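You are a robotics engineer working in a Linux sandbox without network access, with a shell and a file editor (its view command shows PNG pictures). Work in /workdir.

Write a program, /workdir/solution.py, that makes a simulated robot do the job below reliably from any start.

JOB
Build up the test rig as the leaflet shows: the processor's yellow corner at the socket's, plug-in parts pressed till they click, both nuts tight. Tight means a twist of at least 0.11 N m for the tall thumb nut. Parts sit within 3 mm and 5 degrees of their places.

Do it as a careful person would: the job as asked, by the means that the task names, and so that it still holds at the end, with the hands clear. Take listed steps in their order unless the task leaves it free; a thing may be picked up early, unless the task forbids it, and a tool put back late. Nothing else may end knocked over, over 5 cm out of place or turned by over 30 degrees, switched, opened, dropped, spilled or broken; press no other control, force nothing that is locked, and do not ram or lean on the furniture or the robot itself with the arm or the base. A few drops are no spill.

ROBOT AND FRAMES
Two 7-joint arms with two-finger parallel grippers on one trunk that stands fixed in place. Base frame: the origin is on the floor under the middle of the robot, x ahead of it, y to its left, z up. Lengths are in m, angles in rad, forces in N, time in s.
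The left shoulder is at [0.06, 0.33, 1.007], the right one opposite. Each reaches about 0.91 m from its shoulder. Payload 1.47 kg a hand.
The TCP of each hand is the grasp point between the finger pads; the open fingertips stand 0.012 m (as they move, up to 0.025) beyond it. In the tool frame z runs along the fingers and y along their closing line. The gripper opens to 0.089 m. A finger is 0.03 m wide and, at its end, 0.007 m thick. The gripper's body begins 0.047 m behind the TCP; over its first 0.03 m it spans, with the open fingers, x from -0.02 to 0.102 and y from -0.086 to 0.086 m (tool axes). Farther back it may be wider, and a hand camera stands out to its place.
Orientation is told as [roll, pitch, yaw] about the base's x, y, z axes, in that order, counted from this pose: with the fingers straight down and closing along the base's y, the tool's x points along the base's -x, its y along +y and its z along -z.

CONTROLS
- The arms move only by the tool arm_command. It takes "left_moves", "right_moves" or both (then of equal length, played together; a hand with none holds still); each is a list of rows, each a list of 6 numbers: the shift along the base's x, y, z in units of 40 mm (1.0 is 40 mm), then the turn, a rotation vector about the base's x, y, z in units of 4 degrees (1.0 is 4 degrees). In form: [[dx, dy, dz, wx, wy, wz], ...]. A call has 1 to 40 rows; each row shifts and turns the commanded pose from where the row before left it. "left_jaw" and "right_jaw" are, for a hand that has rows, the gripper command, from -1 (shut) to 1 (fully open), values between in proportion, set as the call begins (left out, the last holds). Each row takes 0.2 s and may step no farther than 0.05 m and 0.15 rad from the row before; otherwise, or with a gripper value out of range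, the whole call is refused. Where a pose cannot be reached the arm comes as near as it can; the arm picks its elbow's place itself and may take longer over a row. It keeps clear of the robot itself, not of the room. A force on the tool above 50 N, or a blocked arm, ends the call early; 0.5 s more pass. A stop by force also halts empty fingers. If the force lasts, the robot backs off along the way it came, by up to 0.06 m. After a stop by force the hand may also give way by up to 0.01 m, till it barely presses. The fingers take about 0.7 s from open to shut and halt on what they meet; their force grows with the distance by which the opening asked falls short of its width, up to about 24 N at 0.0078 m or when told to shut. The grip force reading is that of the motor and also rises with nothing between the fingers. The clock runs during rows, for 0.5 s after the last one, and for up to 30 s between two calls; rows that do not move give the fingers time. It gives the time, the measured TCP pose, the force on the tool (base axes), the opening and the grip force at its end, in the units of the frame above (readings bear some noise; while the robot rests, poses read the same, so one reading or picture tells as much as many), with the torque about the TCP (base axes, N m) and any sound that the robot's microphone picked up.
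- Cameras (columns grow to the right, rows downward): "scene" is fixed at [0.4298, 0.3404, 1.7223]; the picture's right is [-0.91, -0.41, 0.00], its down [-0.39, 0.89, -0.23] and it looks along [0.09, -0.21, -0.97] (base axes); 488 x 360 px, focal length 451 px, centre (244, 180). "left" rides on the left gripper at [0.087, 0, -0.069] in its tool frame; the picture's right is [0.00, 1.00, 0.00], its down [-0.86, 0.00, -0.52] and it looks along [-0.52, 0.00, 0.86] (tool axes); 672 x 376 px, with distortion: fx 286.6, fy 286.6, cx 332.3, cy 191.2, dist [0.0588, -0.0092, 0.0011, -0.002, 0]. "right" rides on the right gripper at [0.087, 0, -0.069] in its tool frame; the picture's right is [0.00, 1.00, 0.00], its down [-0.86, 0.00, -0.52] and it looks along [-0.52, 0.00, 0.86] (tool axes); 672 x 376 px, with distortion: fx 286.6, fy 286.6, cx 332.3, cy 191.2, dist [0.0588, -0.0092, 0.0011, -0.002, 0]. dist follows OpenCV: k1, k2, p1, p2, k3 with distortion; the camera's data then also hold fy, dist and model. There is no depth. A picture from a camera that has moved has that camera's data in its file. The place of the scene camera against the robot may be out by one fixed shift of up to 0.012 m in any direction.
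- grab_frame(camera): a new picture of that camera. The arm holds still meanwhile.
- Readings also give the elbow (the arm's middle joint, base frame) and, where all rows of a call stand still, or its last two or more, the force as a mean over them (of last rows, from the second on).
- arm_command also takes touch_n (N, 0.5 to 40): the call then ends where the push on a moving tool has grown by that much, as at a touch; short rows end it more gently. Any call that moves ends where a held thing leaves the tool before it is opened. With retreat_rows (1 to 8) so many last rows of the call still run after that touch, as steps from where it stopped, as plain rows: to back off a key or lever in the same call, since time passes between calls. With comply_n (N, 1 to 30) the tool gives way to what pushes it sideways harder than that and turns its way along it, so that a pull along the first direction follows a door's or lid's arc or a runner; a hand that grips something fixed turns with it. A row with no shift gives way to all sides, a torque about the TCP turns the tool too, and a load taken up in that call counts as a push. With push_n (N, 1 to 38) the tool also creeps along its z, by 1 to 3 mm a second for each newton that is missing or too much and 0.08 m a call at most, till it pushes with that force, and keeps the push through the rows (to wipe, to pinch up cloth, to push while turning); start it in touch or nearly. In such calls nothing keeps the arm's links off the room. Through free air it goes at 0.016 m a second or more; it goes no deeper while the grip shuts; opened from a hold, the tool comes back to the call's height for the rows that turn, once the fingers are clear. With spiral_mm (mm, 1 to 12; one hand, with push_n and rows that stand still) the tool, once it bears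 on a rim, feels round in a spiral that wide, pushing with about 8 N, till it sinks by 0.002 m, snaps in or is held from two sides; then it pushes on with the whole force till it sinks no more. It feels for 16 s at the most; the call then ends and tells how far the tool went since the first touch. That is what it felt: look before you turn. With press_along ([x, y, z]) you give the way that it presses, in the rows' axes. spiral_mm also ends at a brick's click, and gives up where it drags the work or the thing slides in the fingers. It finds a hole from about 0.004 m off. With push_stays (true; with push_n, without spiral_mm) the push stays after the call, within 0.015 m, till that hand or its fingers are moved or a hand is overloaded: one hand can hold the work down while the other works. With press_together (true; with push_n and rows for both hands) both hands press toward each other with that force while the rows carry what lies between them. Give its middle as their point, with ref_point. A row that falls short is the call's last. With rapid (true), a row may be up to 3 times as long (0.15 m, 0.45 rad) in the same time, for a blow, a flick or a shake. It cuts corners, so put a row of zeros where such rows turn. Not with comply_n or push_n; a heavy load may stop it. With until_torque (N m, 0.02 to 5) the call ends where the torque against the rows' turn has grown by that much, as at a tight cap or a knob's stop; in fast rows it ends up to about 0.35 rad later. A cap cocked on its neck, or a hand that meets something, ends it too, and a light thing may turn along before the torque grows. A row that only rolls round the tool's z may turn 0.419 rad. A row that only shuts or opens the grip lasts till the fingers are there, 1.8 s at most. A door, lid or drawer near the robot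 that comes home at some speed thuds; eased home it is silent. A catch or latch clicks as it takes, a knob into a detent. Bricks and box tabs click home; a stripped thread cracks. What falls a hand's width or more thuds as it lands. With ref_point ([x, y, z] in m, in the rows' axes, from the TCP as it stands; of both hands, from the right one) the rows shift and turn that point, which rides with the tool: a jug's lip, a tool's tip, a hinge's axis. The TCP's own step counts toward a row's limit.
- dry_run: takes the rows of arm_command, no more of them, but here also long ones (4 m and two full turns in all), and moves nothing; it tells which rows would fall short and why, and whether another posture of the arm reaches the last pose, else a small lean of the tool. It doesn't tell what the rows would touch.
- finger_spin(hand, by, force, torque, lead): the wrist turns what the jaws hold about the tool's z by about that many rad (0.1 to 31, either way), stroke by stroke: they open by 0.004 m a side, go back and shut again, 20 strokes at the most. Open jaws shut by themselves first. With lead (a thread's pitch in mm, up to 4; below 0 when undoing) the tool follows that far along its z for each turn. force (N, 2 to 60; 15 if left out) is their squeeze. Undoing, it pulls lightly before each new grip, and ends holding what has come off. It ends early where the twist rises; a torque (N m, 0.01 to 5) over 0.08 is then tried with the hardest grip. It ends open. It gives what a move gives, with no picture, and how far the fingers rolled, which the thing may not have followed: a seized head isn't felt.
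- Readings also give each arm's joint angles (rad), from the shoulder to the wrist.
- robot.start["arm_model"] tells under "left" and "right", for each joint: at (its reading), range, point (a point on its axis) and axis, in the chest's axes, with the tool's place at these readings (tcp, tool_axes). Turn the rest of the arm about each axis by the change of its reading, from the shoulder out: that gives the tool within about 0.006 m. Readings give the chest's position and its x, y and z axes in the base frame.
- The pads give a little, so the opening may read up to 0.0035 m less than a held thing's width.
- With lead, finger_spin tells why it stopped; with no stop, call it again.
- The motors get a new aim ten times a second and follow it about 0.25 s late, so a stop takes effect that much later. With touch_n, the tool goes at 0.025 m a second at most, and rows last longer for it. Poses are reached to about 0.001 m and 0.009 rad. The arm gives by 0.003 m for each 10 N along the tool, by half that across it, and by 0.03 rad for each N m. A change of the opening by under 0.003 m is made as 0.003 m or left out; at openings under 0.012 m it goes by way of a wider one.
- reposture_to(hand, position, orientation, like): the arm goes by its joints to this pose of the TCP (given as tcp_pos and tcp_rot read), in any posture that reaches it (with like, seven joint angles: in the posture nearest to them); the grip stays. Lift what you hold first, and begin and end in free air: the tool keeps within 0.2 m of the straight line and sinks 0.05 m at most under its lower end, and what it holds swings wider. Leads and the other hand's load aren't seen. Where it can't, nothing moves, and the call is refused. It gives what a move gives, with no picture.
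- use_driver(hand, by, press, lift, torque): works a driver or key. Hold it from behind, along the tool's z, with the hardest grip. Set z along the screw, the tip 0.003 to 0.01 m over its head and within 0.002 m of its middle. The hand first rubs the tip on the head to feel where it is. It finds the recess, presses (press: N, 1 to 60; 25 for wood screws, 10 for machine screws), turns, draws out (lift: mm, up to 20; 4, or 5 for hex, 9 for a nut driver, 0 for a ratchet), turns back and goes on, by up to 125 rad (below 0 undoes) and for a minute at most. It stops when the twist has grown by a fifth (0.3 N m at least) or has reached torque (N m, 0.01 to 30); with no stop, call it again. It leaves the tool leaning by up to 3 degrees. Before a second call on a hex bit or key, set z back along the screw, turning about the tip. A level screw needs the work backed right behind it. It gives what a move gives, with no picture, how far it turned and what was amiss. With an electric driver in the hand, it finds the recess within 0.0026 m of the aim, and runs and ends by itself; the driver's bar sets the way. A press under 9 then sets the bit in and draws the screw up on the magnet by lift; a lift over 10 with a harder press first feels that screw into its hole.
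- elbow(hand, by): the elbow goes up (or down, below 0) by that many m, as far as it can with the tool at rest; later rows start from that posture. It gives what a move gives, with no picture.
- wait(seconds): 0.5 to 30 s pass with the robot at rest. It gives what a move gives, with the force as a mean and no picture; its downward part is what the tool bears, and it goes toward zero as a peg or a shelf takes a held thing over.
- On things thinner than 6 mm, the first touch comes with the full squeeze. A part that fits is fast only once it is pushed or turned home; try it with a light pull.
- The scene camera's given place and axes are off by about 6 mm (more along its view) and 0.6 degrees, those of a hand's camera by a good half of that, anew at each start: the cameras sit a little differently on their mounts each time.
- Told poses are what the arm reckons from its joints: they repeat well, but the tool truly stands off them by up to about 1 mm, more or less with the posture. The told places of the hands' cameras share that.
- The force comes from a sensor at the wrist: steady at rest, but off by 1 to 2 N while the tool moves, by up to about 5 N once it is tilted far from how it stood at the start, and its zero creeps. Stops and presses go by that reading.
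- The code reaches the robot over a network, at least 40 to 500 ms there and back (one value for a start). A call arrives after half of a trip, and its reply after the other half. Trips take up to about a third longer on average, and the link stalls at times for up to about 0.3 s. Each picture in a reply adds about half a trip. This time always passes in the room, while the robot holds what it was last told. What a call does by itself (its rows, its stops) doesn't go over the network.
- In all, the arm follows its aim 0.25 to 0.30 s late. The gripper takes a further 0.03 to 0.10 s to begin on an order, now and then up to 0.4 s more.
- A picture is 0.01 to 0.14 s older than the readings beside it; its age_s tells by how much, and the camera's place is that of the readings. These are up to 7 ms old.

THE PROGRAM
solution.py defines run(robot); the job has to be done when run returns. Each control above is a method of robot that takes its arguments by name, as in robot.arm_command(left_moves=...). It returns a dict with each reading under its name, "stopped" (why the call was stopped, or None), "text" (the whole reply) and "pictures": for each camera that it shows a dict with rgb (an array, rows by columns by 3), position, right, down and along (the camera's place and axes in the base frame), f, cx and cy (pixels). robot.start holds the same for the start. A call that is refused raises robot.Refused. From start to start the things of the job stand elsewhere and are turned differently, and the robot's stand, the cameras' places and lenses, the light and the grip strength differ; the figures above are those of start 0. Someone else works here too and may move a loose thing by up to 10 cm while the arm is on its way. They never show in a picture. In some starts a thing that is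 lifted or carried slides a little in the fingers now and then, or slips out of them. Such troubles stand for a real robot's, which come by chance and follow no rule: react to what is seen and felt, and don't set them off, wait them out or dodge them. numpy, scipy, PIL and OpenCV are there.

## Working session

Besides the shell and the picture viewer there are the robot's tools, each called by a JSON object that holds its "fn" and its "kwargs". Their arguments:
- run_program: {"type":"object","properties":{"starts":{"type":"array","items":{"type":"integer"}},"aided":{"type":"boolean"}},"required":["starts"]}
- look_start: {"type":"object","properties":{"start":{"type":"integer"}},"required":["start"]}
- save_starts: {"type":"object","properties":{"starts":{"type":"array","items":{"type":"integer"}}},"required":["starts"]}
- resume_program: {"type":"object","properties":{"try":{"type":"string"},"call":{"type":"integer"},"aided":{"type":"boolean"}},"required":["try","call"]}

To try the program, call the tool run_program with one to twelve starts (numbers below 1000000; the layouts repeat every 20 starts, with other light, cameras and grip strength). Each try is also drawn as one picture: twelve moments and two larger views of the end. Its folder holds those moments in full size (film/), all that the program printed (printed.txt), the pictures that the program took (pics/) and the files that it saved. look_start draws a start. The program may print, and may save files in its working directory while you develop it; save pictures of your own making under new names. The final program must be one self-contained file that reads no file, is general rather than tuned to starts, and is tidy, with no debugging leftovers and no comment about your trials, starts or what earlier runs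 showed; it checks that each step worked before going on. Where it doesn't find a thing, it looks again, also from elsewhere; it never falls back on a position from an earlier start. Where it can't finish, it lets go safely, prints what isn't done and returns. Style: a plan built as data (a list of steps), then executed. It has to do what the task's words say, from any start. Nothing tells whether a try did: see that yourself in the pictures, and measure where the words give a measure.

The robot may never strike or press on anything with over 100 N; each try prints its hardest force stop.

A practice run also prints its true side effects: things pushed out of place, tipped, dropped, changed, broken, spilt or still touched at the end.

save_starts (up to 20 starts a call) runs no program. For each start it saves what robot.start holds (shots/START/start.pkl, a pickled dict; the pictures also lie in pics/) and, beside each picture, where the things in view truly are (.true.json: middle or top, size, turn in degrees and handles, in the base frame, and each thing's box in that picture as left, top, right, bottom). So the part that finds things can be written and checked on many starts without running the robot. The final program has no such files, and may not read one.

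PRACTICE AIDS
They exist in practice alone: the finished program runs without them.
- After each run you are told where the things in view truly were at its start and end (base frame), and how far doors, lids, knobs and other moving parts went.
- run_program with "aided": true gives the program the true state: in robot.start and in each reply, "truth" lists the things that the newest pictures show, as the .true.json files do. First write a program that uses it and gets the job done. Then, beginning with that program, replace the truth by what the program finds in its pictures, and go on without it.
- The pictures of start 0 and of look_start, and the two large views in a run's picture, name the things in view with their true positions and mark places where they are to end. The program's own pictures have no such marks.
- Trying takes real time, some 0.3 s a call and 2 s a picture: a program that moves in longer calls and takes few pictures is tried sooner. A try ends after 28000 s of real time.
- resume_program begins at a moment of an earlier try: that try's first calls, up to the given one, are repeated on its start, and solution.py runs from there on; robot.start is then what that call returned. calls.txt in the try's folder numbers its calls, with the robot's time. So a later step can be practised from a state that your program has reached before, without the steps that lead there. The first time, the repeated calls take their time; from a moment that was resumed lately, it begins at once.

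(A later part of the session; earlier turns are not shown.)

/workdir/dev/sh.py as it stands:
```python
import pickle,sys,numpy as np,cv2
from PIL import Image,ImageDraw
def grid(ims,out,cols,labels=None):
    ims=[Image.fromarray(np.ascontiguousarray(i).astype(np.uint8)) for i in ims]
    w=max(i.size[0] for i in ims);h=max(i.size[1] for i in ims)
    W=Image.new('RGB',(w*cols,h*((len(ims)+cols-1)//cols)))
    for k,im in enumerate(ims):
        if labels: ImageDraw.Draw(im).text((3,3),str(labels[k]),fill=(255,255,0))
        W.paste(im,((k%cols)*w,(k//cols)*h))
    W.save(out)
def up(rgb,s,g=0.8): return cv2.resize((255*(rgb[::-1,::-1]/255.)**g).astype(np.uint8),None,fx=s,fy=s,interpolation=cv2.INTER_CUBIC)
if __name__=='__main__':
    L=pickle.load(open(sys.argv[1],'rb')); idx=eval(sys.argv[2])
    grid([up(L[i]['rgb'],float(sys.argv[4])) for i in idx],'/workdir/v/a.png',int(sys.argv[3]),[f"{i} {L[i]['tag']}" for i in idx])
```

View /workdir/v/a.png

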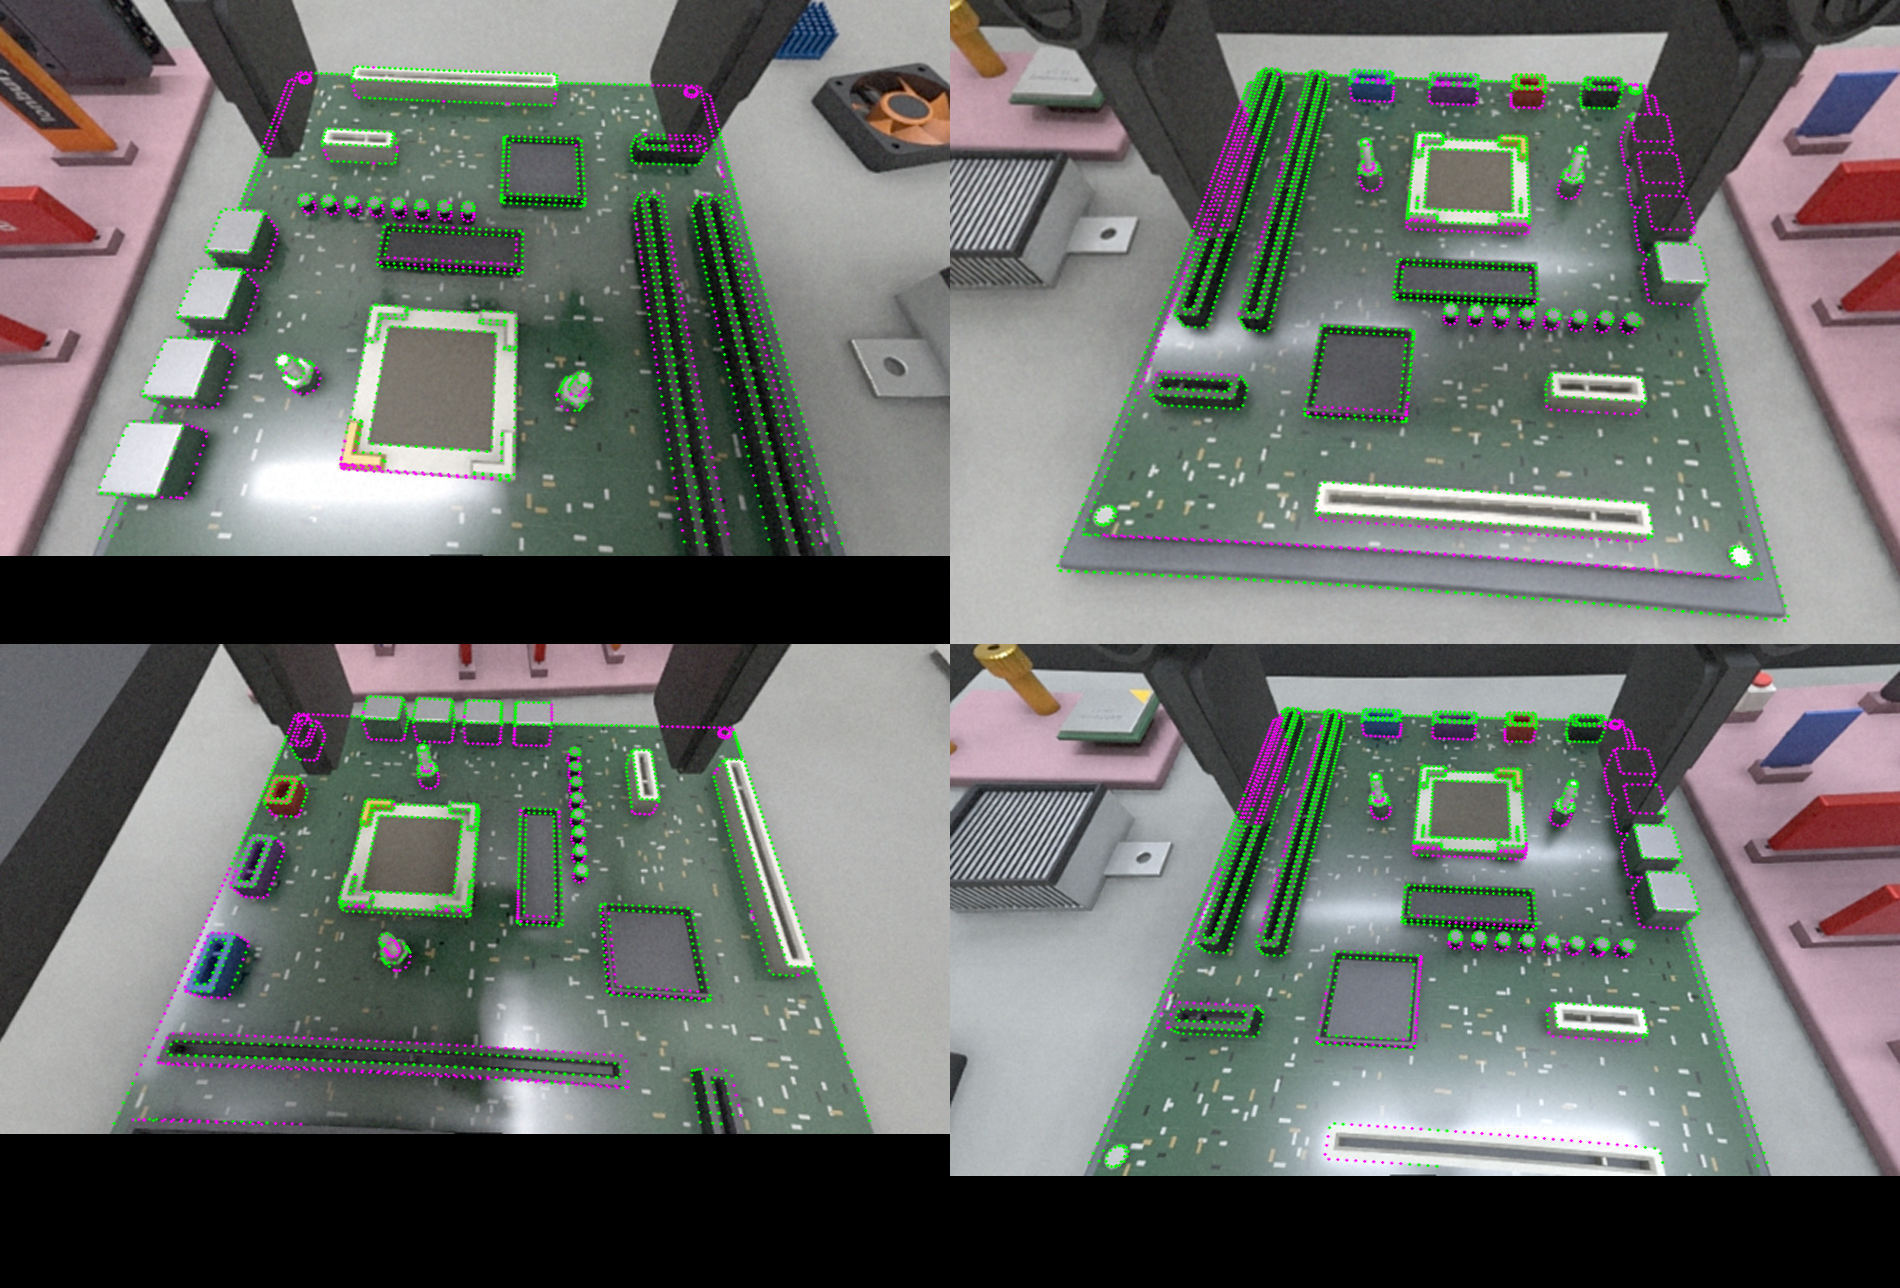

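```bash
cd /workdir && ls . src dev runs v && cat src/a_geom.py src/b_arm.py src/c_shapes.py
```

```text
.:
dev
pics
runs
shots
solution.py
src
start0
tab.py
v

dev:
ba0.py
ba1.py
ba2.py
cam.py
e1.py
e2.py
e3.py
e4.py
ld.py
m_rig.py
mf.py
mount_left.pkl
mount_right.pkl
rigpose.pkl
sh.py
sheet.py
t1.py
xlib.py

runs:
002_start0
003_start11
004_start11
005_start11

src:
a_geom.py
b_arm.py
c_shapes.py
e_vision.py

v:
a.png
b.png
leaflet.png
scenes0.png
scenes1.png
scenes2.png
scenes3.png
"""Builds up the test rig of the leaflet with two arms and their hand cameras.

Lengths are in mm and poses are 4 x 4 matrices; metres appear only in calls to the robot.
"""
from dataclasses import dataclass, field

import cv2
import numpy as np
from scipy.optimize import least_squares
from scipy.spatial.transform import Rotation

# ---------------------------------------------------------------- geometry

DEG = np.pi / 180
UP = np.array([0.0, 0.0, 1.0])
TABLE_Z = 740.0


class Trouble(Exception):
    """A step did not go as it should."""


def rotation(vector):
    return cv2.Rodrigues(np.asarray(vector, float))[0]


def rotation_vector(matrix):
    return Rotation.from_matrix(matrix[:3, :3]).as_rotvec()


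def frame(place=(0, 0, 0), axes=np.eye(3)):
    pose = np.eye(4)
    pose[:3, :3], pose[:3, 3] = axes, place
    return pose


def at(x=0.0, y=0.0, z=0.0, yaw=0.0):
    return frame((x, y, z), rotation(UP * yaw * DEG))


def turned(x=0.0, y=0.0, z=0.0):
    return frame(axes=rotation(np.array([x, y, z]) * DEG))


def twist(six):
    return frame(six[:3], rotation(six[3:6]))


def untwist(pose):
    return np.r_[pose[:3, 3], rotation_vector(pose)]


def inverse(pose):
    return frame(-pose[:3, :3].T @ pose[:3, 3], pose[:3, :3].T)


def apply(pose, points):
    return np.asarray(points, float) @ pose[:3, :3].T + pose[:3, 3]


def shifted(pose, by):
    return frame(pose[:3, 3] + by, pose[:3, :3])


def raised(pose, height):
    return shifted(pose, UP * height)


def gap(pose, goal):
    """Shift and turn, in base axes, that lead from one pose to another."""
    return goal[:3, 3] - pose[:3, 3], rotation_vector(goal[:3, :3] @ pose[:3, :3].T)


def length(vector):
    return float(np.linalg.norm(vector))


def heading(pose):
    return np.arctan2(pose[1, 0], pose[0, 0]) / DEG


def wrap(angle, period=2 * np.pi):
    return (angle + period / 2) % period - period / 2


FINGERS_DOWN = frame(axes=np.diag([-1.0, 1.0, -1.0]))


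def tool_pose(place, yaw=0.0, lean=0.0):
    """Fingers down; a lean about the closing line lifts the camera's side."""
    return at(*place, yaw=yaw) @ FINGERS_DOWN @ turned(y=lean)


# ---------------------------------------------------------------- arms

CAMERA_MOUNT = frame((87, 0, -69), np.array([[0, 1, 0], [-0.8563, 0, -0.5165], [-0.5165, 0, 0.8563]]).T)
FULL_OPENING = 88.9


class Kinematics:
    """Elbow-up postures of one arm, from the joint model that the robot gives."""

    def __init__(self, model, chest):
        self.zero = np.array(model["at"])
        self.limits = np.array(model["range"])
        self.points = apply(chest, np.array(model["point"]) * 1000)
        self.axes = np.array(model["axis"]) @ chest[:3, :3].T
        self.axes /= np.linalg.norm(self.axes, axis=1, keepdims=True)
        self.tool = chest @ frame(np.array(model["tcp"]) * 1000,
                                  Rotation.from_matrix(np.array(model["tool_axes"]).T).as_matrix())
        self.shoulder = self.points[0]
        self.mirror = np.sign(self.axes[0, 2])

    def forward(self, angles):
        """The tool's pose and the joints' points and axes."""
        chain, points, axes = np.eye(4), [], []
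        for point, axis, change in zip(self.points, self.axes, angles - self.zero):
            points.append(apply(chain, point))
            axes.append(chain[:3, :3] @ axis)
            turn = rotation(axis * change)
            chain = chain @ frame(point - turn @ point, turn)
        return chain @ self.tool, np.array(points), np.array(axes)

    def posture(self, goal):
        """Joint angles for a tool pose, or None if it is out of comfortable reach."""
        wrist = apply(goal, (0, 0, -247)) - self.shoulder
        if length(wrist) > 730:
            return None
        bearing = np.arctan2(wrist[1], wrist[0])
        roll = bearing - np.arctan2(-goal[0, 1], goal[1, 1]) - np.pi
        angles = np.array([self.mirror * bearing, 0.2, 0, 1.7, 0, 1.3, wrap(self.mirror * roll)])
        free = [0, 1, 3, 4, 5, 6]
        for _ in range(30):
            pose, points, axes = self.forward(angles)
            shift, turn = gap(pose, goal)
            error = np.r_[shift / 300, turn]
            if length(error) < 1e-3:
                angles[6] = wrap(angles[6])
                return angles if self.margin(angles) > 0 else None
            jacobian = np.c_[np.cross(axes, pose[:3, 3] - points) / 300, axes][free].T
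            step = jacobian.T @ np.linalg.solve(jacobian @ jacobian.T + 1e-3 * np.eye(6), error)
            angles[free] += step / max(1, np.abs(step).max() / 0.5)
        return None

    def margin(self, angles):
        """How far, in rad, a posture is from a joint's end and from a straight elbow."""
        room = np.minimum(angles - self.limits[:, 0], self.limits[:, 1] - angles)
        return min(np.delete(room, 3).min() - 0.15, room[3] - 0.06, angles[3] - 0.72)


class Arm:
    def __init__(self, link, side):
        start = link.robot.start
        chest = frame(np.array(start["chest position"]) * 1000, np.array(start["chest axes"]).T)
        self.link, self.side = link, side
        self.kinematics = Kinematics(start["arm_model"][side], chest)
        self.mount = CAMERA_MOUNT
        self.aim = self.pose

    def reading(self, name):
        return np.array(self.link.reply[f"{self.side}_{name}"], float)

    @property
    def pose(self):
        turn = Rotation.from_euler("xyz", self.reading("tcp_rot")).as_matrix()
        return frame(self.reading("tcp_pos") * 1000, turn) @ FINGERS_DOWN

    @property
    def opening(self):
        return float(self.reading("width")) * 1000

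    @property
    def force(self):
        steady = f"{self.side}_mean force" in self.link.reply
        return self.reading("mean force" if steady else "force")

    def rows_to(self, goal, step, swing=0.12):
        shift, turn = gap(self.aim, goal)
        count = int(np.ceil(max(length(shift) / step, length(turn) / swing, 1)))
        return [list(np.r_[shift / 40, turn / (4 * DEG)] / count)] * count

    def command(self, rows, goal, opening=None, **options):
        """Plays rows that end at the goal; returns why they were stopped, or None."""
        if opening is not None:
            options[f"{self.side}_jaw"] = float(np.clip(2 * opening / FULL_OPENING - 1, -1, 1))
        for first in range(0, len(rows), 40):
            stopped = self.link.call("arm_command", **{f"{self.side}_moves": rows[first:first + 40]},
                                     **options)["stopped"]
            if stopped:
                self.aim = self.pose
                return stopped
        self.aim = goal
        return None

    def move(self, goal, step=25.0, opening=None):
        """A straight move through free air."""
        stopped = self.command(self.rows_to(goal, step), goal, opening)
        shift, turn = gap(self.pose, goal)
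        if stopped or length(shift) > 6 or length(turn) > 2.5 * DEG:
            self.aim = self.pose
            raise Trouble(stopped or f"the {self.side} arm fell short")

    def swing_to(self, goal):
        """A move by the joints into the elbow-up posture."""
        angles = self.kinematics.posture(goal)
        if angles is None:
            raise Trouble(f"a pose is out of the {self.side} arm's reach")
        told = Rotation.from_matrix((goal @ FINGERS_DOWN)[:3, :3]).as_euler("xyz")
        stopped = self.link.call("reposture_to", hand=self.side, position=list(goal[:3, 3] / 1000),
                                 orientation=list(told), like=list(angles))["stopped"]
        self.aim = self.pose
        if stopped or length(gap(self.pose, goal)[0]) > 10:
            raise Trouble(stopped or f"the {self.side} arm fell short")

    def grip(self, opening):
        return self.command([[0.0] * 6], self.aim, opening)


class Link:
    """The robot and its newest readings."""

    def __init__(self, robot):
        self.robot, self.reply = robot, robot.start

    def call(self, control, **arguments):
        try:
            self.reply = getattr(self.robot, control)(**arguments)
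        except self.robot.Refused as refusal:
            raise Trouble(f"{control} was refused: {refusal}") from None
        return self.reply


# ---------------------------------------------------------------- shapes


class Prism:
    """A convex outline, listed anticlockwise, drawn out along x, y or z."""

    def __init__(self, outline, span, colour, axis=2):
        order = np.roll([0, 1, 2], axis + 1)
        outline = np.array(outline, float)
        count = len(outline)
        sides = np.roll(outline, -1, 0) - outline
        outward = np.c_[sides[:, 1], -sides[:, 0], np.zeros(count)] / np.hypot(*sides.T)[:, None]
        self.colour = np.array(colour, float)
        self.corners = np.vstack([np.c_[outline, np.full(count, end)] for end in span])[:, order]
        self.normals = np.vstack([outward, -UP, UP])[:, order]
        self.offsets = (self.normals @ self.corners.T).max(1)
        self.edges = []  # two corners and the two faces that meet there
        for k in range(count):
            after = (k + 1) % count
            self.edges += [(k, after, k, count), (k + count, after + count, k, count + 1),
                           (k, k + count, k, (k - 1) % count)]


def box(xs, ys, zs, colour):
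    return Prism([(xs[0], ys[0]), (xs[1], ys[0]), (xs[1], ys[1]), (xs[0], ys[1])], zs, colour)


def block(x, y, size_x, size_y, zs, colour):
    return box((x - size_x / 2, x + size_x / 2), (y - size_y / 2, y + size_y / 2), zs, colour)


def disc(a, b, diameter, span, colour, axis=2, sides=16):
    angles = (np.arange(sides) + 0.5) * 2 * np.pi / sides
    radius = diameter / (1 + np.cos(np.pi / sides))
    return Prism(np.c_[a + radius * np.cos(angles), b + radius * np.sin(angles)], span, colour, axis)


def rim(x, y, size_x, size_y, wall, zs, colour):
    return [prism for side in (-0.5, 0.5) for prism in (
        block(x + side * (size_x - wall), y, wall, size_y, zs, colour),
        block(x, y + side * (size_y - wall), size_x, wall, zs, colour))]


class Shape:
    """Prisms, with points strewn along their edges."""

    def __init__(self, prisms, spacing=1.5):
        self.prisms = prisms
        corners = np.vstack([prism.corners for prism in prisms])
        self.low, self.high = corners.min(0), corners.max(0)
        self.middle = (self.low + self.high) / 2
        self.corners = np.array([(x, y, z) for x in (self.low[0], self.high[0])
                                 for y in (self.low[1], self.high[1]) for z in (self.low[2], self.high[2])])
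        samples = []
        for prism in prisms:
            for a, b, first, second in prism.edges:
                run = prism.corners[b] - prism.corners[a]
                count = int(length(run) / spacing + 0.7)
                samples += [(prism.corners[a] + run * (k + 0.5) / count, run / length(run),
                             prism.normals[first], prism.normals[second]) for k in range(count)]
        self.points, self.tangents, *self.faces = np.array(samples).transpose(1, 0, 2)


@dataclass(eq=False)
class Thing:
    name: str
    shape: Shape
    pose: np.ndarray = None

    @property
    def middle(self):
        return apply(self.pose, self.shape.middle)
```

```bash
cd /workdir && cat src/e_vision.py dev/ld.py dev/mf.py dev/m_rig.py
```

```text
# ---------------------------------------------------------------- vision

TABLE_GREY = np.array([160.0, 160.0, 157.0])


class View:
    """One picture, with its lens and the camera's pose."""

    def __init__(self, picture, pose):
        self.pose = pose
        self.image = picture["rgb"].astype(np.float32)
        self.size = np.array(self.image.shape[1::-1])
        self.focal = picture["f"]
        self.lens = np.array([[self.focal, 0, picture["cx"]], [0, picture.get("fy", self.focal), picture["cy"]], [0, 0, 1]])
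        self.distortion = np.array(picture.get("dist", np.zeros(5)), float)
        self.fingers = []

    def project(self, points):
        """Pixels of points; those that are far outside the picture get -1000."""
        x, y, z = np.moveaxis(apply(inverse(self.pose), points), -1, 0)
        outside = (z < 10) | (np.hypot(x, y) > 1.6 * z)
        z = np.where(outside, 1e6, z)
        x, y = x / z, y / z
        k1, k2, p1, p2, _ = self.distortion
        r2 = x * x + y * y
        radial = 1 + r2 * (k1 + k2 * r2)
        flat = np.stack([x * radial + 2 * p1 * x * y + p2 * (r2 + 2 * x * x),
                         y * radial + 2 * p2 * x * y + p1 * (r2 + 2 * y * y)], -1)
        return np.where(outside[..., None], -1000, flat * self.lens.diagonal()[:2] + self.lens[:2, 2])

    def inside(self, pixels, margin=0):
        return ((pixels >= margin) & (pixels <= self.size - 1 - margin)).all(-1)

    def sample(self, pixels):
        return cv2.remap(self.image, pixels.astype(np.float32), None, cv2.INTER_LINEAR,
                         borderMode=cv2.BORDER_REPLICATE)

    def render(self, pixels, things):
        """Colour, depth and index of the thing that each pixel should show (-1 for the table)."""
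        layout = pixels.shape[:-1]
        flat = cv2.undistortPoints(pixels.reshape(-1, 1, 2).astype(float), self.lens, self.distortion)[:, 0]
        rays = np.c_[flat, np.ones(len(flat))]
        colour = np.tile(TABLE_GREY, (len(rays), 1))
        depth, owner = np.full(len(rays), 1e4), np.full(len(rays), -1)
        for index, thing in enumerate(things):
            to_camera = inverse(self.pose) @ thing.pose
            near = self._covered(flat, apply(to_camera, thing.shape.corners))
            if not len(near):
                continue
            eye, near_flat = inverse(to_camera)[:3, 3], flat[near]
            for prism in thing.shape.prisms:
                tried = near[self._covered(near_flat, apply(to_camera, prism.corners))]
                if not len(tried):
                    continue
                slope = rays[tried] @ (to_camera[:3, :3] @ prism.normals.T) + 1e-12
                reach = (prism.offsets - prism.normals @ eye) / slope
                entries = np.where(slope < 0, reach, -np.inf)
                entry = entries.max(1)
                hit = (entry > 0) & (entry < np.where(slope > 0, reach, np.inf).min(1)) & (entry < depth[tried])
                light = 0.62 + 0.38 * np.maximum(prism.normals @ thing.pose[2, :3], 0)
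                colour[tried[hit]] = light[entries[hit].argmax(1), None] * prism.colour
                depth[tried[hit]], owner[tried[hit]] = entry[hit], index
        return colour.reshape(*layout, 3), depth.reshape(layout), owner.reshape(layout)

    @staticmethod
    def _covered(flat, corners):
        if corners[:, 2].min() < 1:
            return np.arange(len(flat) if corners[:, 2].max() > 1 else 0)
        seen = corners[:, :2] / corners[:, 2:]
        (left, top), (right, bottom) = seen.min(0), seen.max(0)
        return np.flatnonzero((flat[:, 0] >= left) & (flat[:, 0] <= right) & (flat[:, 1] >= top) & (flat[:, 1] <= bottom))


class Edges:
    """A thing's visible edge points in one view, and how well each matches at shifts across its edge."""

    PROFILE = np.arange(-4.75, 5, 0.5)  # pixels across an edge
    BLUR = np.exp(-0.5 * (np.arange(-2, 2.1, 0.5) / 0.85) ** 2)

    def __init__(self, view, thing, others, reach):
        shape, scene = thing.shape, [thing, *others, *view.fingers]
        to_eye = apply(inverse(thing.pose), view.pose[:3, 3]) - shape.points
        points = apply(thing.pose, shape.points)
        pixels = view.project(points)
        along = view.project(apply(thing.pose, shape.points + 0.1 * shape.tangents)) - pixels
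        depths = apply(inverse(view.pose), points)[:, 2]
        facing = np.maximum(*[(to_eye * normals).sum(1) for normals in shape.faces]) > 0
        chosen = np.flatnonzero(facing & view.inside(pixels, 6) & (np.hypot(*along.T) * depths > 0.025 * view.focal))
        self.view, self.chosen = view, chosen[:0]
        if len(chosen):
            chosen = chosen[view.render(pixels[chosen], scene)[1] > depths[chosen] - 0.3]
        if not len(chosen):
            return
        pixels, along = pixels[chosen], along[chosen] / np.hypot(*along[chosen].T)[:, None]
        across = along[:, ::-1] * (1, -1)
        drawn, _, owner = view.render(pixels[:, None] + across[:, None] * self.PROFILE[:, None], scene)
        middle = len(self.PROFILE) // 2
        clear = (np.linalg.norm(drawn[:, middle] - drawn[:, middle - 1], axis=1) > 18) & (owner <= len(others)).all(1)
        self.chosen, self.pixels, self.across = chosen[clear], pixels[clear], across[clear]
        if len(self.chosen):
            self._match(drawn[clear], along[clear], reach)

    def _match(self, drawn, along, reach):
        windows = np.lib.stride_tricks.sliding_window_view
        expected = windows(drawn, len(self.BLUR), 1) @ (self.BLUR / self.BLUR.sum())
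        expected -= expected.mean(1, keepdims=True)
        width, steps = expected.shape[1], int(2 * reach) + 1
        offsets = (np.arange(width + 2 * steps) - (width - 1) / 2 - steps) * 0.5
        line = self.pixels[:, None] + self.across[:, None] * offsets[:, None]
        seen = windows(np.mean([self.view.sample(line + k * along[:, None]) for k in (-1, 0, 1)], 0), width, 1)
        seen = seen - seen.mean(-1, keepdims=True)
        energy = (expected ** 2).sum((1, 2))[:, None]
        self.scores = np.einsum("nskw,nwk->ns", seen, expected) / np.sqrt(
            energy * ((seen ** 2).sum((2, 3)) + 0.03 * energy + 3 * width * 2.0 ** 2))
        self.shifts = np.arange(-steps, steps + 1) * 0.5
        before, here, after = self.scores[:, :-2], self.scores[:, 1:-1], self.scores[:, 2:]
        self.strengths = np.where((here > before) & (here >= after), np.clip((here - 0.5) / 0.4, 0, 1) ** 2, 0)
        self.peaks = self.shifts[1:-1] + 0.25 * (after - before) / np.maximum(2 * here - before - after, 1e-6)

    def travel(self, points):
        """How many pixels across their edges the points have moved."""
        return ((self.view.project(points) - self.pixels) * self.across).sum(-1)

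    def pull(self, moved, width):
        """For each point, the way left to the matching peaks near it, and their weight."""
        ways = self.peaks - moved[:, None]
        weights = self.strengths * np.exp(-0.5 * (ways / width) ** 2)
        total = weights.sum(1) + 1e-9
        return (weights * ways).sum(1) / total, total / (total + 0.15) * weights.max(1) ** 0.25


@dataclass
class Fit:
    pose: np.ndarray
    quality: float  # how well the edges in view match, 0 to 1
    count: int  # how many edge points are in view
    information: np.ndarray  # on a twist of the frame that the fit went by


def fit(thing, views, others, spread, about=None, reaches=(6, 3, 2)):
    """Moves a thing's model onto its edges in the views, with six spreads (mm, degrees) as the prior.

    The spreads are counted in the frame `about`, by default upright axes at the thing's middle.
    """
    about = at(*thing.middle, yaw=heading(thing.pose)) if about is None else about
    within, trial = inverse(about) @ thing.pose, Thing(thing.name, thing.shape, thing.pose)
    prior = np.diag(1 / (np.array(spread) * (1, 1, 1, DEG, DEG, DEG)) ** 2)
    nudges = np.diag([0.01] * 3 + [1e-4] * 3)
    six, information, sets = np.zeros(6), np.zeros((6, 6)), []
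    for reach in reaches:
        sets = [edges for edges in (Edges(view, trial, others, reach) for view in views) if len(edges.chosen)]
        if not sets:
            return Fit(trial.pose, 0.0, 0, information)

        def travels(change):
            return [edges.travel(apply(about @ twist(change) @ within, thing.shape.points[edges.chosen])) for edges in sets]

        base = np.concatenate(travels(six))
        jacobian = np.array([(np.concatenate(travels(six + nudge)) - base) / nudge.max() for nudge in nudges]).T
        for width in np.geomspace(0.6 * reach, 0.6, 8):
            ways, weights = np.hstack([edges.pull(moved, width) for edges, moved in zip(sets, travels(six))])
            weights /= 0.8 ** 2 * max(1, len(weights) / 300)
            information = jacobian.T * weights @ jacobian
            six = six + np.linalg.solve(information + prior, jacobian.T @ (weights * ways) - prior @ six)
        trial.pose = about @ twist(six) @ within
    matches = np.concatenate([(edges.scores * (np.abs(edges.shifts - moved[:, None]) < 0.8)).max(1)
                              for edges, moved in zip(sets, travels(six))])
    return Fit(trial.pose, float(np.clip((matches - 0.3) / 0.5, 0, 1).mean()), len(matches), information)


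import glob,pickle,sys
for f in sorted(glob.glob('/workdir/src/[a-e]_*.py')): exec(compile(open(f).read(),f,'exec'))
from sh import grid,up
np.set_printoptions(suppress=True,precision=2,linewidth=170)
def data5():
    L=pickle.load(open('/workdir/runs/005_start11/log.pkl','rb'));V=[]
    M={h:pickle.load(open(f'/workdir/dev/mount_{h}.pkl','rb')) for h in('left','right')};k={'left':0,'right':0}
    for p in L:
        h=p['hand'];d=M[h][0]
        if p['tag']=='rig': d=M[h][1][k[h]];k[h]+=1
        v=View(p,p['tool']@CAMERA_MOUNT@twist(np.r_[d[:3],d[3:]/1000]));v.tag=p['tag'];v.tool=p['tool'];v.opening=p['opening'];v.hand=h;V.append(v)
    return V
def ortho(V,T,xs,ys,z,s,gridmm=10):
    X,Y=np.meshgrid(np.arange(xs[1],xs[0],-s),np.arange(ys[1],ys[0],-s),indexing='ij')
    P=apply(T,np.stack([X,Y,np.full_like(X,z)],-1));st=[]
    for v in V:
        px=v.project(P);im=cv2.remap(v.image,px.astype(np.float32),None,cv2.INTER_CUBIC);im[~v.inside(px)]=np.nan
        im[(px[...,1]>235)&(np.abs(np.abs(px[...,0]-332)-130)<50)]=np.nan;st.append(im)
    import warnings;warnings.simplefilter('ignore')
    im=np.nan_to_num(np.nanmedian(st,0));im=np.ascontiguousarray((255*np.clip(im/255,0,1)**0.65).astype(np.uint8))
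    for x in range(int(np.ceil(xs[0]/gridmm))*gridmm,int(xs[1])+1,gridmm):
        r=int(round((xs[1]-x)/s));cv2.putText(im,str(x),(0,r-2),0,0.4,(255,255,0),1)
        for y in range(int(np.ceil(ys[0]/gridmm))*gridmm,int(ys[1])+1,gridmm):
            c=int(round((ys[1]-y)/s));cv2.circle(im,(c,r),1,(255,0,255),-1);cv2.putText(im,str(y),(c-10,10),0,0.4,(255,255,0),1)
    return im
# model fitting: source text with P(v) for free numbers
from ld import *
import re
class Model:
    def __init__(s,src,spacing=1.5):
        s.src=src;s.x0=np.array([float(v) for v in re.findall(r'P\(([-\d.]+)\)',src)]);s.x=s.x0.copy();s.spacing=spacing
        k=iter(range(999));s.code=compile(re.sub(r'P\([-\d.]+\)',lambda m:f'X[{next(k)}]',src),'m','exec')
    def shape(s,x=None):
        g=dict(globals(),X=s.x if x is None else x);exec(s.code,g);return Shape(g['M'],s.spacing)
    def text(s,sd=None):
        k=iter(range(999))
        def f(m):
            i=next(k);return f'P({s.x[i]:.1f})'+('?' if sd is not None and sd[i]>0.25 else '')
        return re.sub(r'P\([-\d.]+\)',f,s.src)
def refine(m,T,V,others=(),reaches=(5,4,3,2,2),posesd=(0,0,0,0,0,1),viewsd=(.25,.25,.25,.06,.06,.06),sd0=2.0,move_views=False):
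    th=Thing('t',None,T);n=len(m.x);V0=[v.pose.copy() for v in V];D=np.zeros((len(V),6));T0=T.copy();g=np.zeros(6)
    U=np.array([1,1,1,DEG,DEG,DEG])
    for reach in reaches:
        m.x+=np.random.rand(n)*1e-2
        th.shape=m.shape();th.pose=T0@twist(g)
        dP=[]
        for i in range(n):
            for e in(1e-5,-1e-5):
                x=m.x.copy();x[i]+=e;p=m.shape(x).points
                if p.shape==th.shape.points.shape: break
            dP.append((p-th.shape.points)/e)
        S=[(k,Edges(v,th,list(others),reach)) for k,v in enumerate(V)];S=[(k,e) for k,e in S if len(e.chosen)>3]
        J=[]
        for k,e in S:
            p=th.shape.points[e.chosen];j=np.zeros((len(p),n+6+6*len(V)));W=apply(th.pose,p)
            for i in range(n): j[:,i]=e.travel(apply(th.pose,p+dP[i][e.chosen]*1e-3))/1e-3
            for i in range(6):
                d=np.eye(6)[i]*1e-4;j[:,n+i]=e.travel(apply(th.pose@twist(d),p))/1e-4
                j[:,n+6+6*k+i]=e.travel(apply(V[k].pose@inverse(twist(d))@inverse(V[k].pose),W))/1e-4
            J.append(j)
        J=np.vstack(J);cut=np.cumsum([len(e.chosen) for k,e in S])[:-1]
        pr=np.diag(1/np.r_[np.full(n,sd0),np.array(posesd)*U+1e-6,np.tile(np.array(viewsd)*U,len(V))]**2);cur=np.r_[m.x-m.x0,g,D.ravel()];dx=np.zeros(len(cur))
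        for w in np.geomspace(0.6*reach,0.6,10):
            ways,wt=np.hstack([e.pull(mv,w) for (k,e),mv in zip(S,np.split(J@dx,cut))]);wt=wt/1.0
            H=J.T*wt@J+pr;dx+=np.linalg.solve(H,J.T@(wt*ways)-pr@(cur+dx))
        cur+=dx;m.x=m.x0+cur[:n];g=cur[n:n+6];D=cur[n+6:].reshape(-1,6)
        for v,p0,d in zip(V,V0,D): v.pose=p0@twist(d)
    th.shape=m.shape();th.pose=T0@twist(g)
    print(m.text(np.sqrt(np.diag(np.linalg.inv(H)))[:n]).strip());print('# pose',th.pose[:3,3],heading(th.pose).round(2),g[3:]/DEG,'meanw',wt.mean().round(2),'rms',np.sqrt((wt*ways**2).sum()/wt.sum()).round(2))
    th.views=[View.__new__(View) for v in V]
    for a,v in zip(th.views,V): a.__dict__.update(v.__dict__)
    if not move_views:
        for v,p0 in zip(V,V0): v.pose=p0
    return th
def overlay(v,th,others=(),s=3,crop=True,pad=12,size=None):
    e=Edges(v,th,list(others),1)
    c=v.project(apply(th.pose,th.shape.corners));c=c[c[:,0]>-999]
    if not len(c): return np.zeros((10,10,3))
    lo=np.clip(c.min(0)-pad,0,v.size-2).astype(int);hi=np.maximum(np.clip(c.max(0)+pad,0,v.size),lo+2).astype(int)
    if not crop: lo,hi=np.array([0,0]),v.size
    if size: s=size/max(hi-lo)
    im=cv2.resize((255*(v.image[lo[1]:hi[1],lo[0]:hi[0]]/255)**0.7).astype(np.uint8),None,fx=s,fy=s,interpolation=cv2.INTER_CUBIC)
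    if len(e.chosen):
        for p,q in zip(e.pixels,e.scores[:,2:5].max(1)):
            cv2.circle(im,tuple((((p-lo+.5)*s-.5)*16).astype(int)),14,(0,255,0) if q>0.7 else (255,0,255),-1,cv2.LINE_AA,4)
    return im[::-1,::-1]
from mf import *
V=[v for v in data5() if v.tag=='rig']
m=Model('''
BK=(55,55,60);WH=(235,235,228);HOLE=(15,15,18);b=P(12.0)
M=[box((P(-118),P(118)),(P(-105),P(105)),(0,P(4)),(100,105,120)),box((P(-110),P(110)),(P(-96),P(94)),(P(10.4),b),(50,90,65))]
M+=[disc(x,y,P(5.5),(b,P(14)),WH,sides=12) for x in(P(-105),P(104.5)) for y in(P(-90),P(89.5))]
cx,cy,f=P(-36.5),P(12),P(17)
M+=[block(cx,cy,P(48),P(48),(b,f),WH),block(cx,cy,P(34),P(34),(f,f+.1),(95,85,70))]
o,i,l,t=P(24),P(20.5),P(12),P(21)
for sx in(-1,1):
  for sy in(-1,1):
    c=(235,190,50) if (sx,sy)==(-1,1) else WH
    M+=[block(cx+sx*(o+i)/2,cy+sy*(o+l)/2,o-i,o-l,(f,t),c),block(cx+sx*(o+l)/2,cy+sy*(o+i)/2,o-l,o-i,(f,t),c)]
for sy in(-1,1):
    y=cy+sy*P(42);h=P(25);M+=[disc(cx,y,P(8),(b,h),(190,190,190),sides=6),disc(cx,y,P(4),(h,P(39)),(190,190,190),sides=8)]
x,y=P(14.5),P(11.5);M+=rim(x,y,P(17.5),P(53),P(1.7),(b,P(15)),(40,40,44))+[block(x,y,14.5,50,(b,P(13)),(80,78,88))]
x,y=P(54.5),P(-23);M+=rim(x,y,P(33),P(33),P(1.7),(b,P(15)),(40,40,44))+[block(x,y,30,30,(b,P(13)),(80,78,88))]
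M+=[block(P(99.5),P(16.5),P(8.5),P(93),(b,P(22)),WH)]
M+=[block(P(60),P(53),P(8.5),P(28),(b,P(22)),WH)]
x,y,t=P(65),P(-74),P(20);M+=[block(x,y,P(8),P(26),(b,t),BK),block(x,y,P(3.5),P(22),(t,t+.1),HOLE)]
for y in(P(-62),P(-84)): x,t=P(-31),P(20);M+=[block(x,y,P(139),P(8),(b,t),BK),block(x,y,P(135),P(3.5),(t,t+.1),HOLE)]
x,y,t=P(-96),P(72),P(20.5);M+=[block(x,y,P(8.5),P(16.5),(b,t),BK),block(x,y,P(4),P(12),(t,t+.1),HOLE)]
x,y,t=P(-96),P(38),P(20.5);M+=[block(x,y,P(11),P(15.5),(b,t),(205,70,65)),block(x,y,P(6),P(10),(t,t+.1),(80,18,18))]
x,y,t=P(-96),P(3),P(20.5);M+=[block(x,y,P(9),P(23),(b,t),(135,80,175)),block(x,y,P(4),P(18),(t,t+.1),(45,20,65))]
x,y,t=P(-96),P(-36),P(20.5);M+=[block(x,y,P(9),P(20),(b,t),(75,115,205)),block(x,y,P(4),P(15),(t,t+.1),(20,35,80))]
M+=[block(P(-62)+k*P(24),P(88),P(17),P(16),(b,P(26)),(185,185,195)) for k in range(4)]
M+=[disc(P(31),P(6.5)+k*P(9),P(5),(b,P(19)),(110,110,115),sides=8) for k in range(8)]
''',2.5)
th=refine(m,at(381,-30,740,-2.9),V,move_views=True,reaches=(6,5,4,3,2))
pickle.dump(th.pose,open('rigpose.pkl','wb'))
grid([overlay(V[k],th,size=950) for k in(2,7,11,17)],'../v/a.png',2)
```

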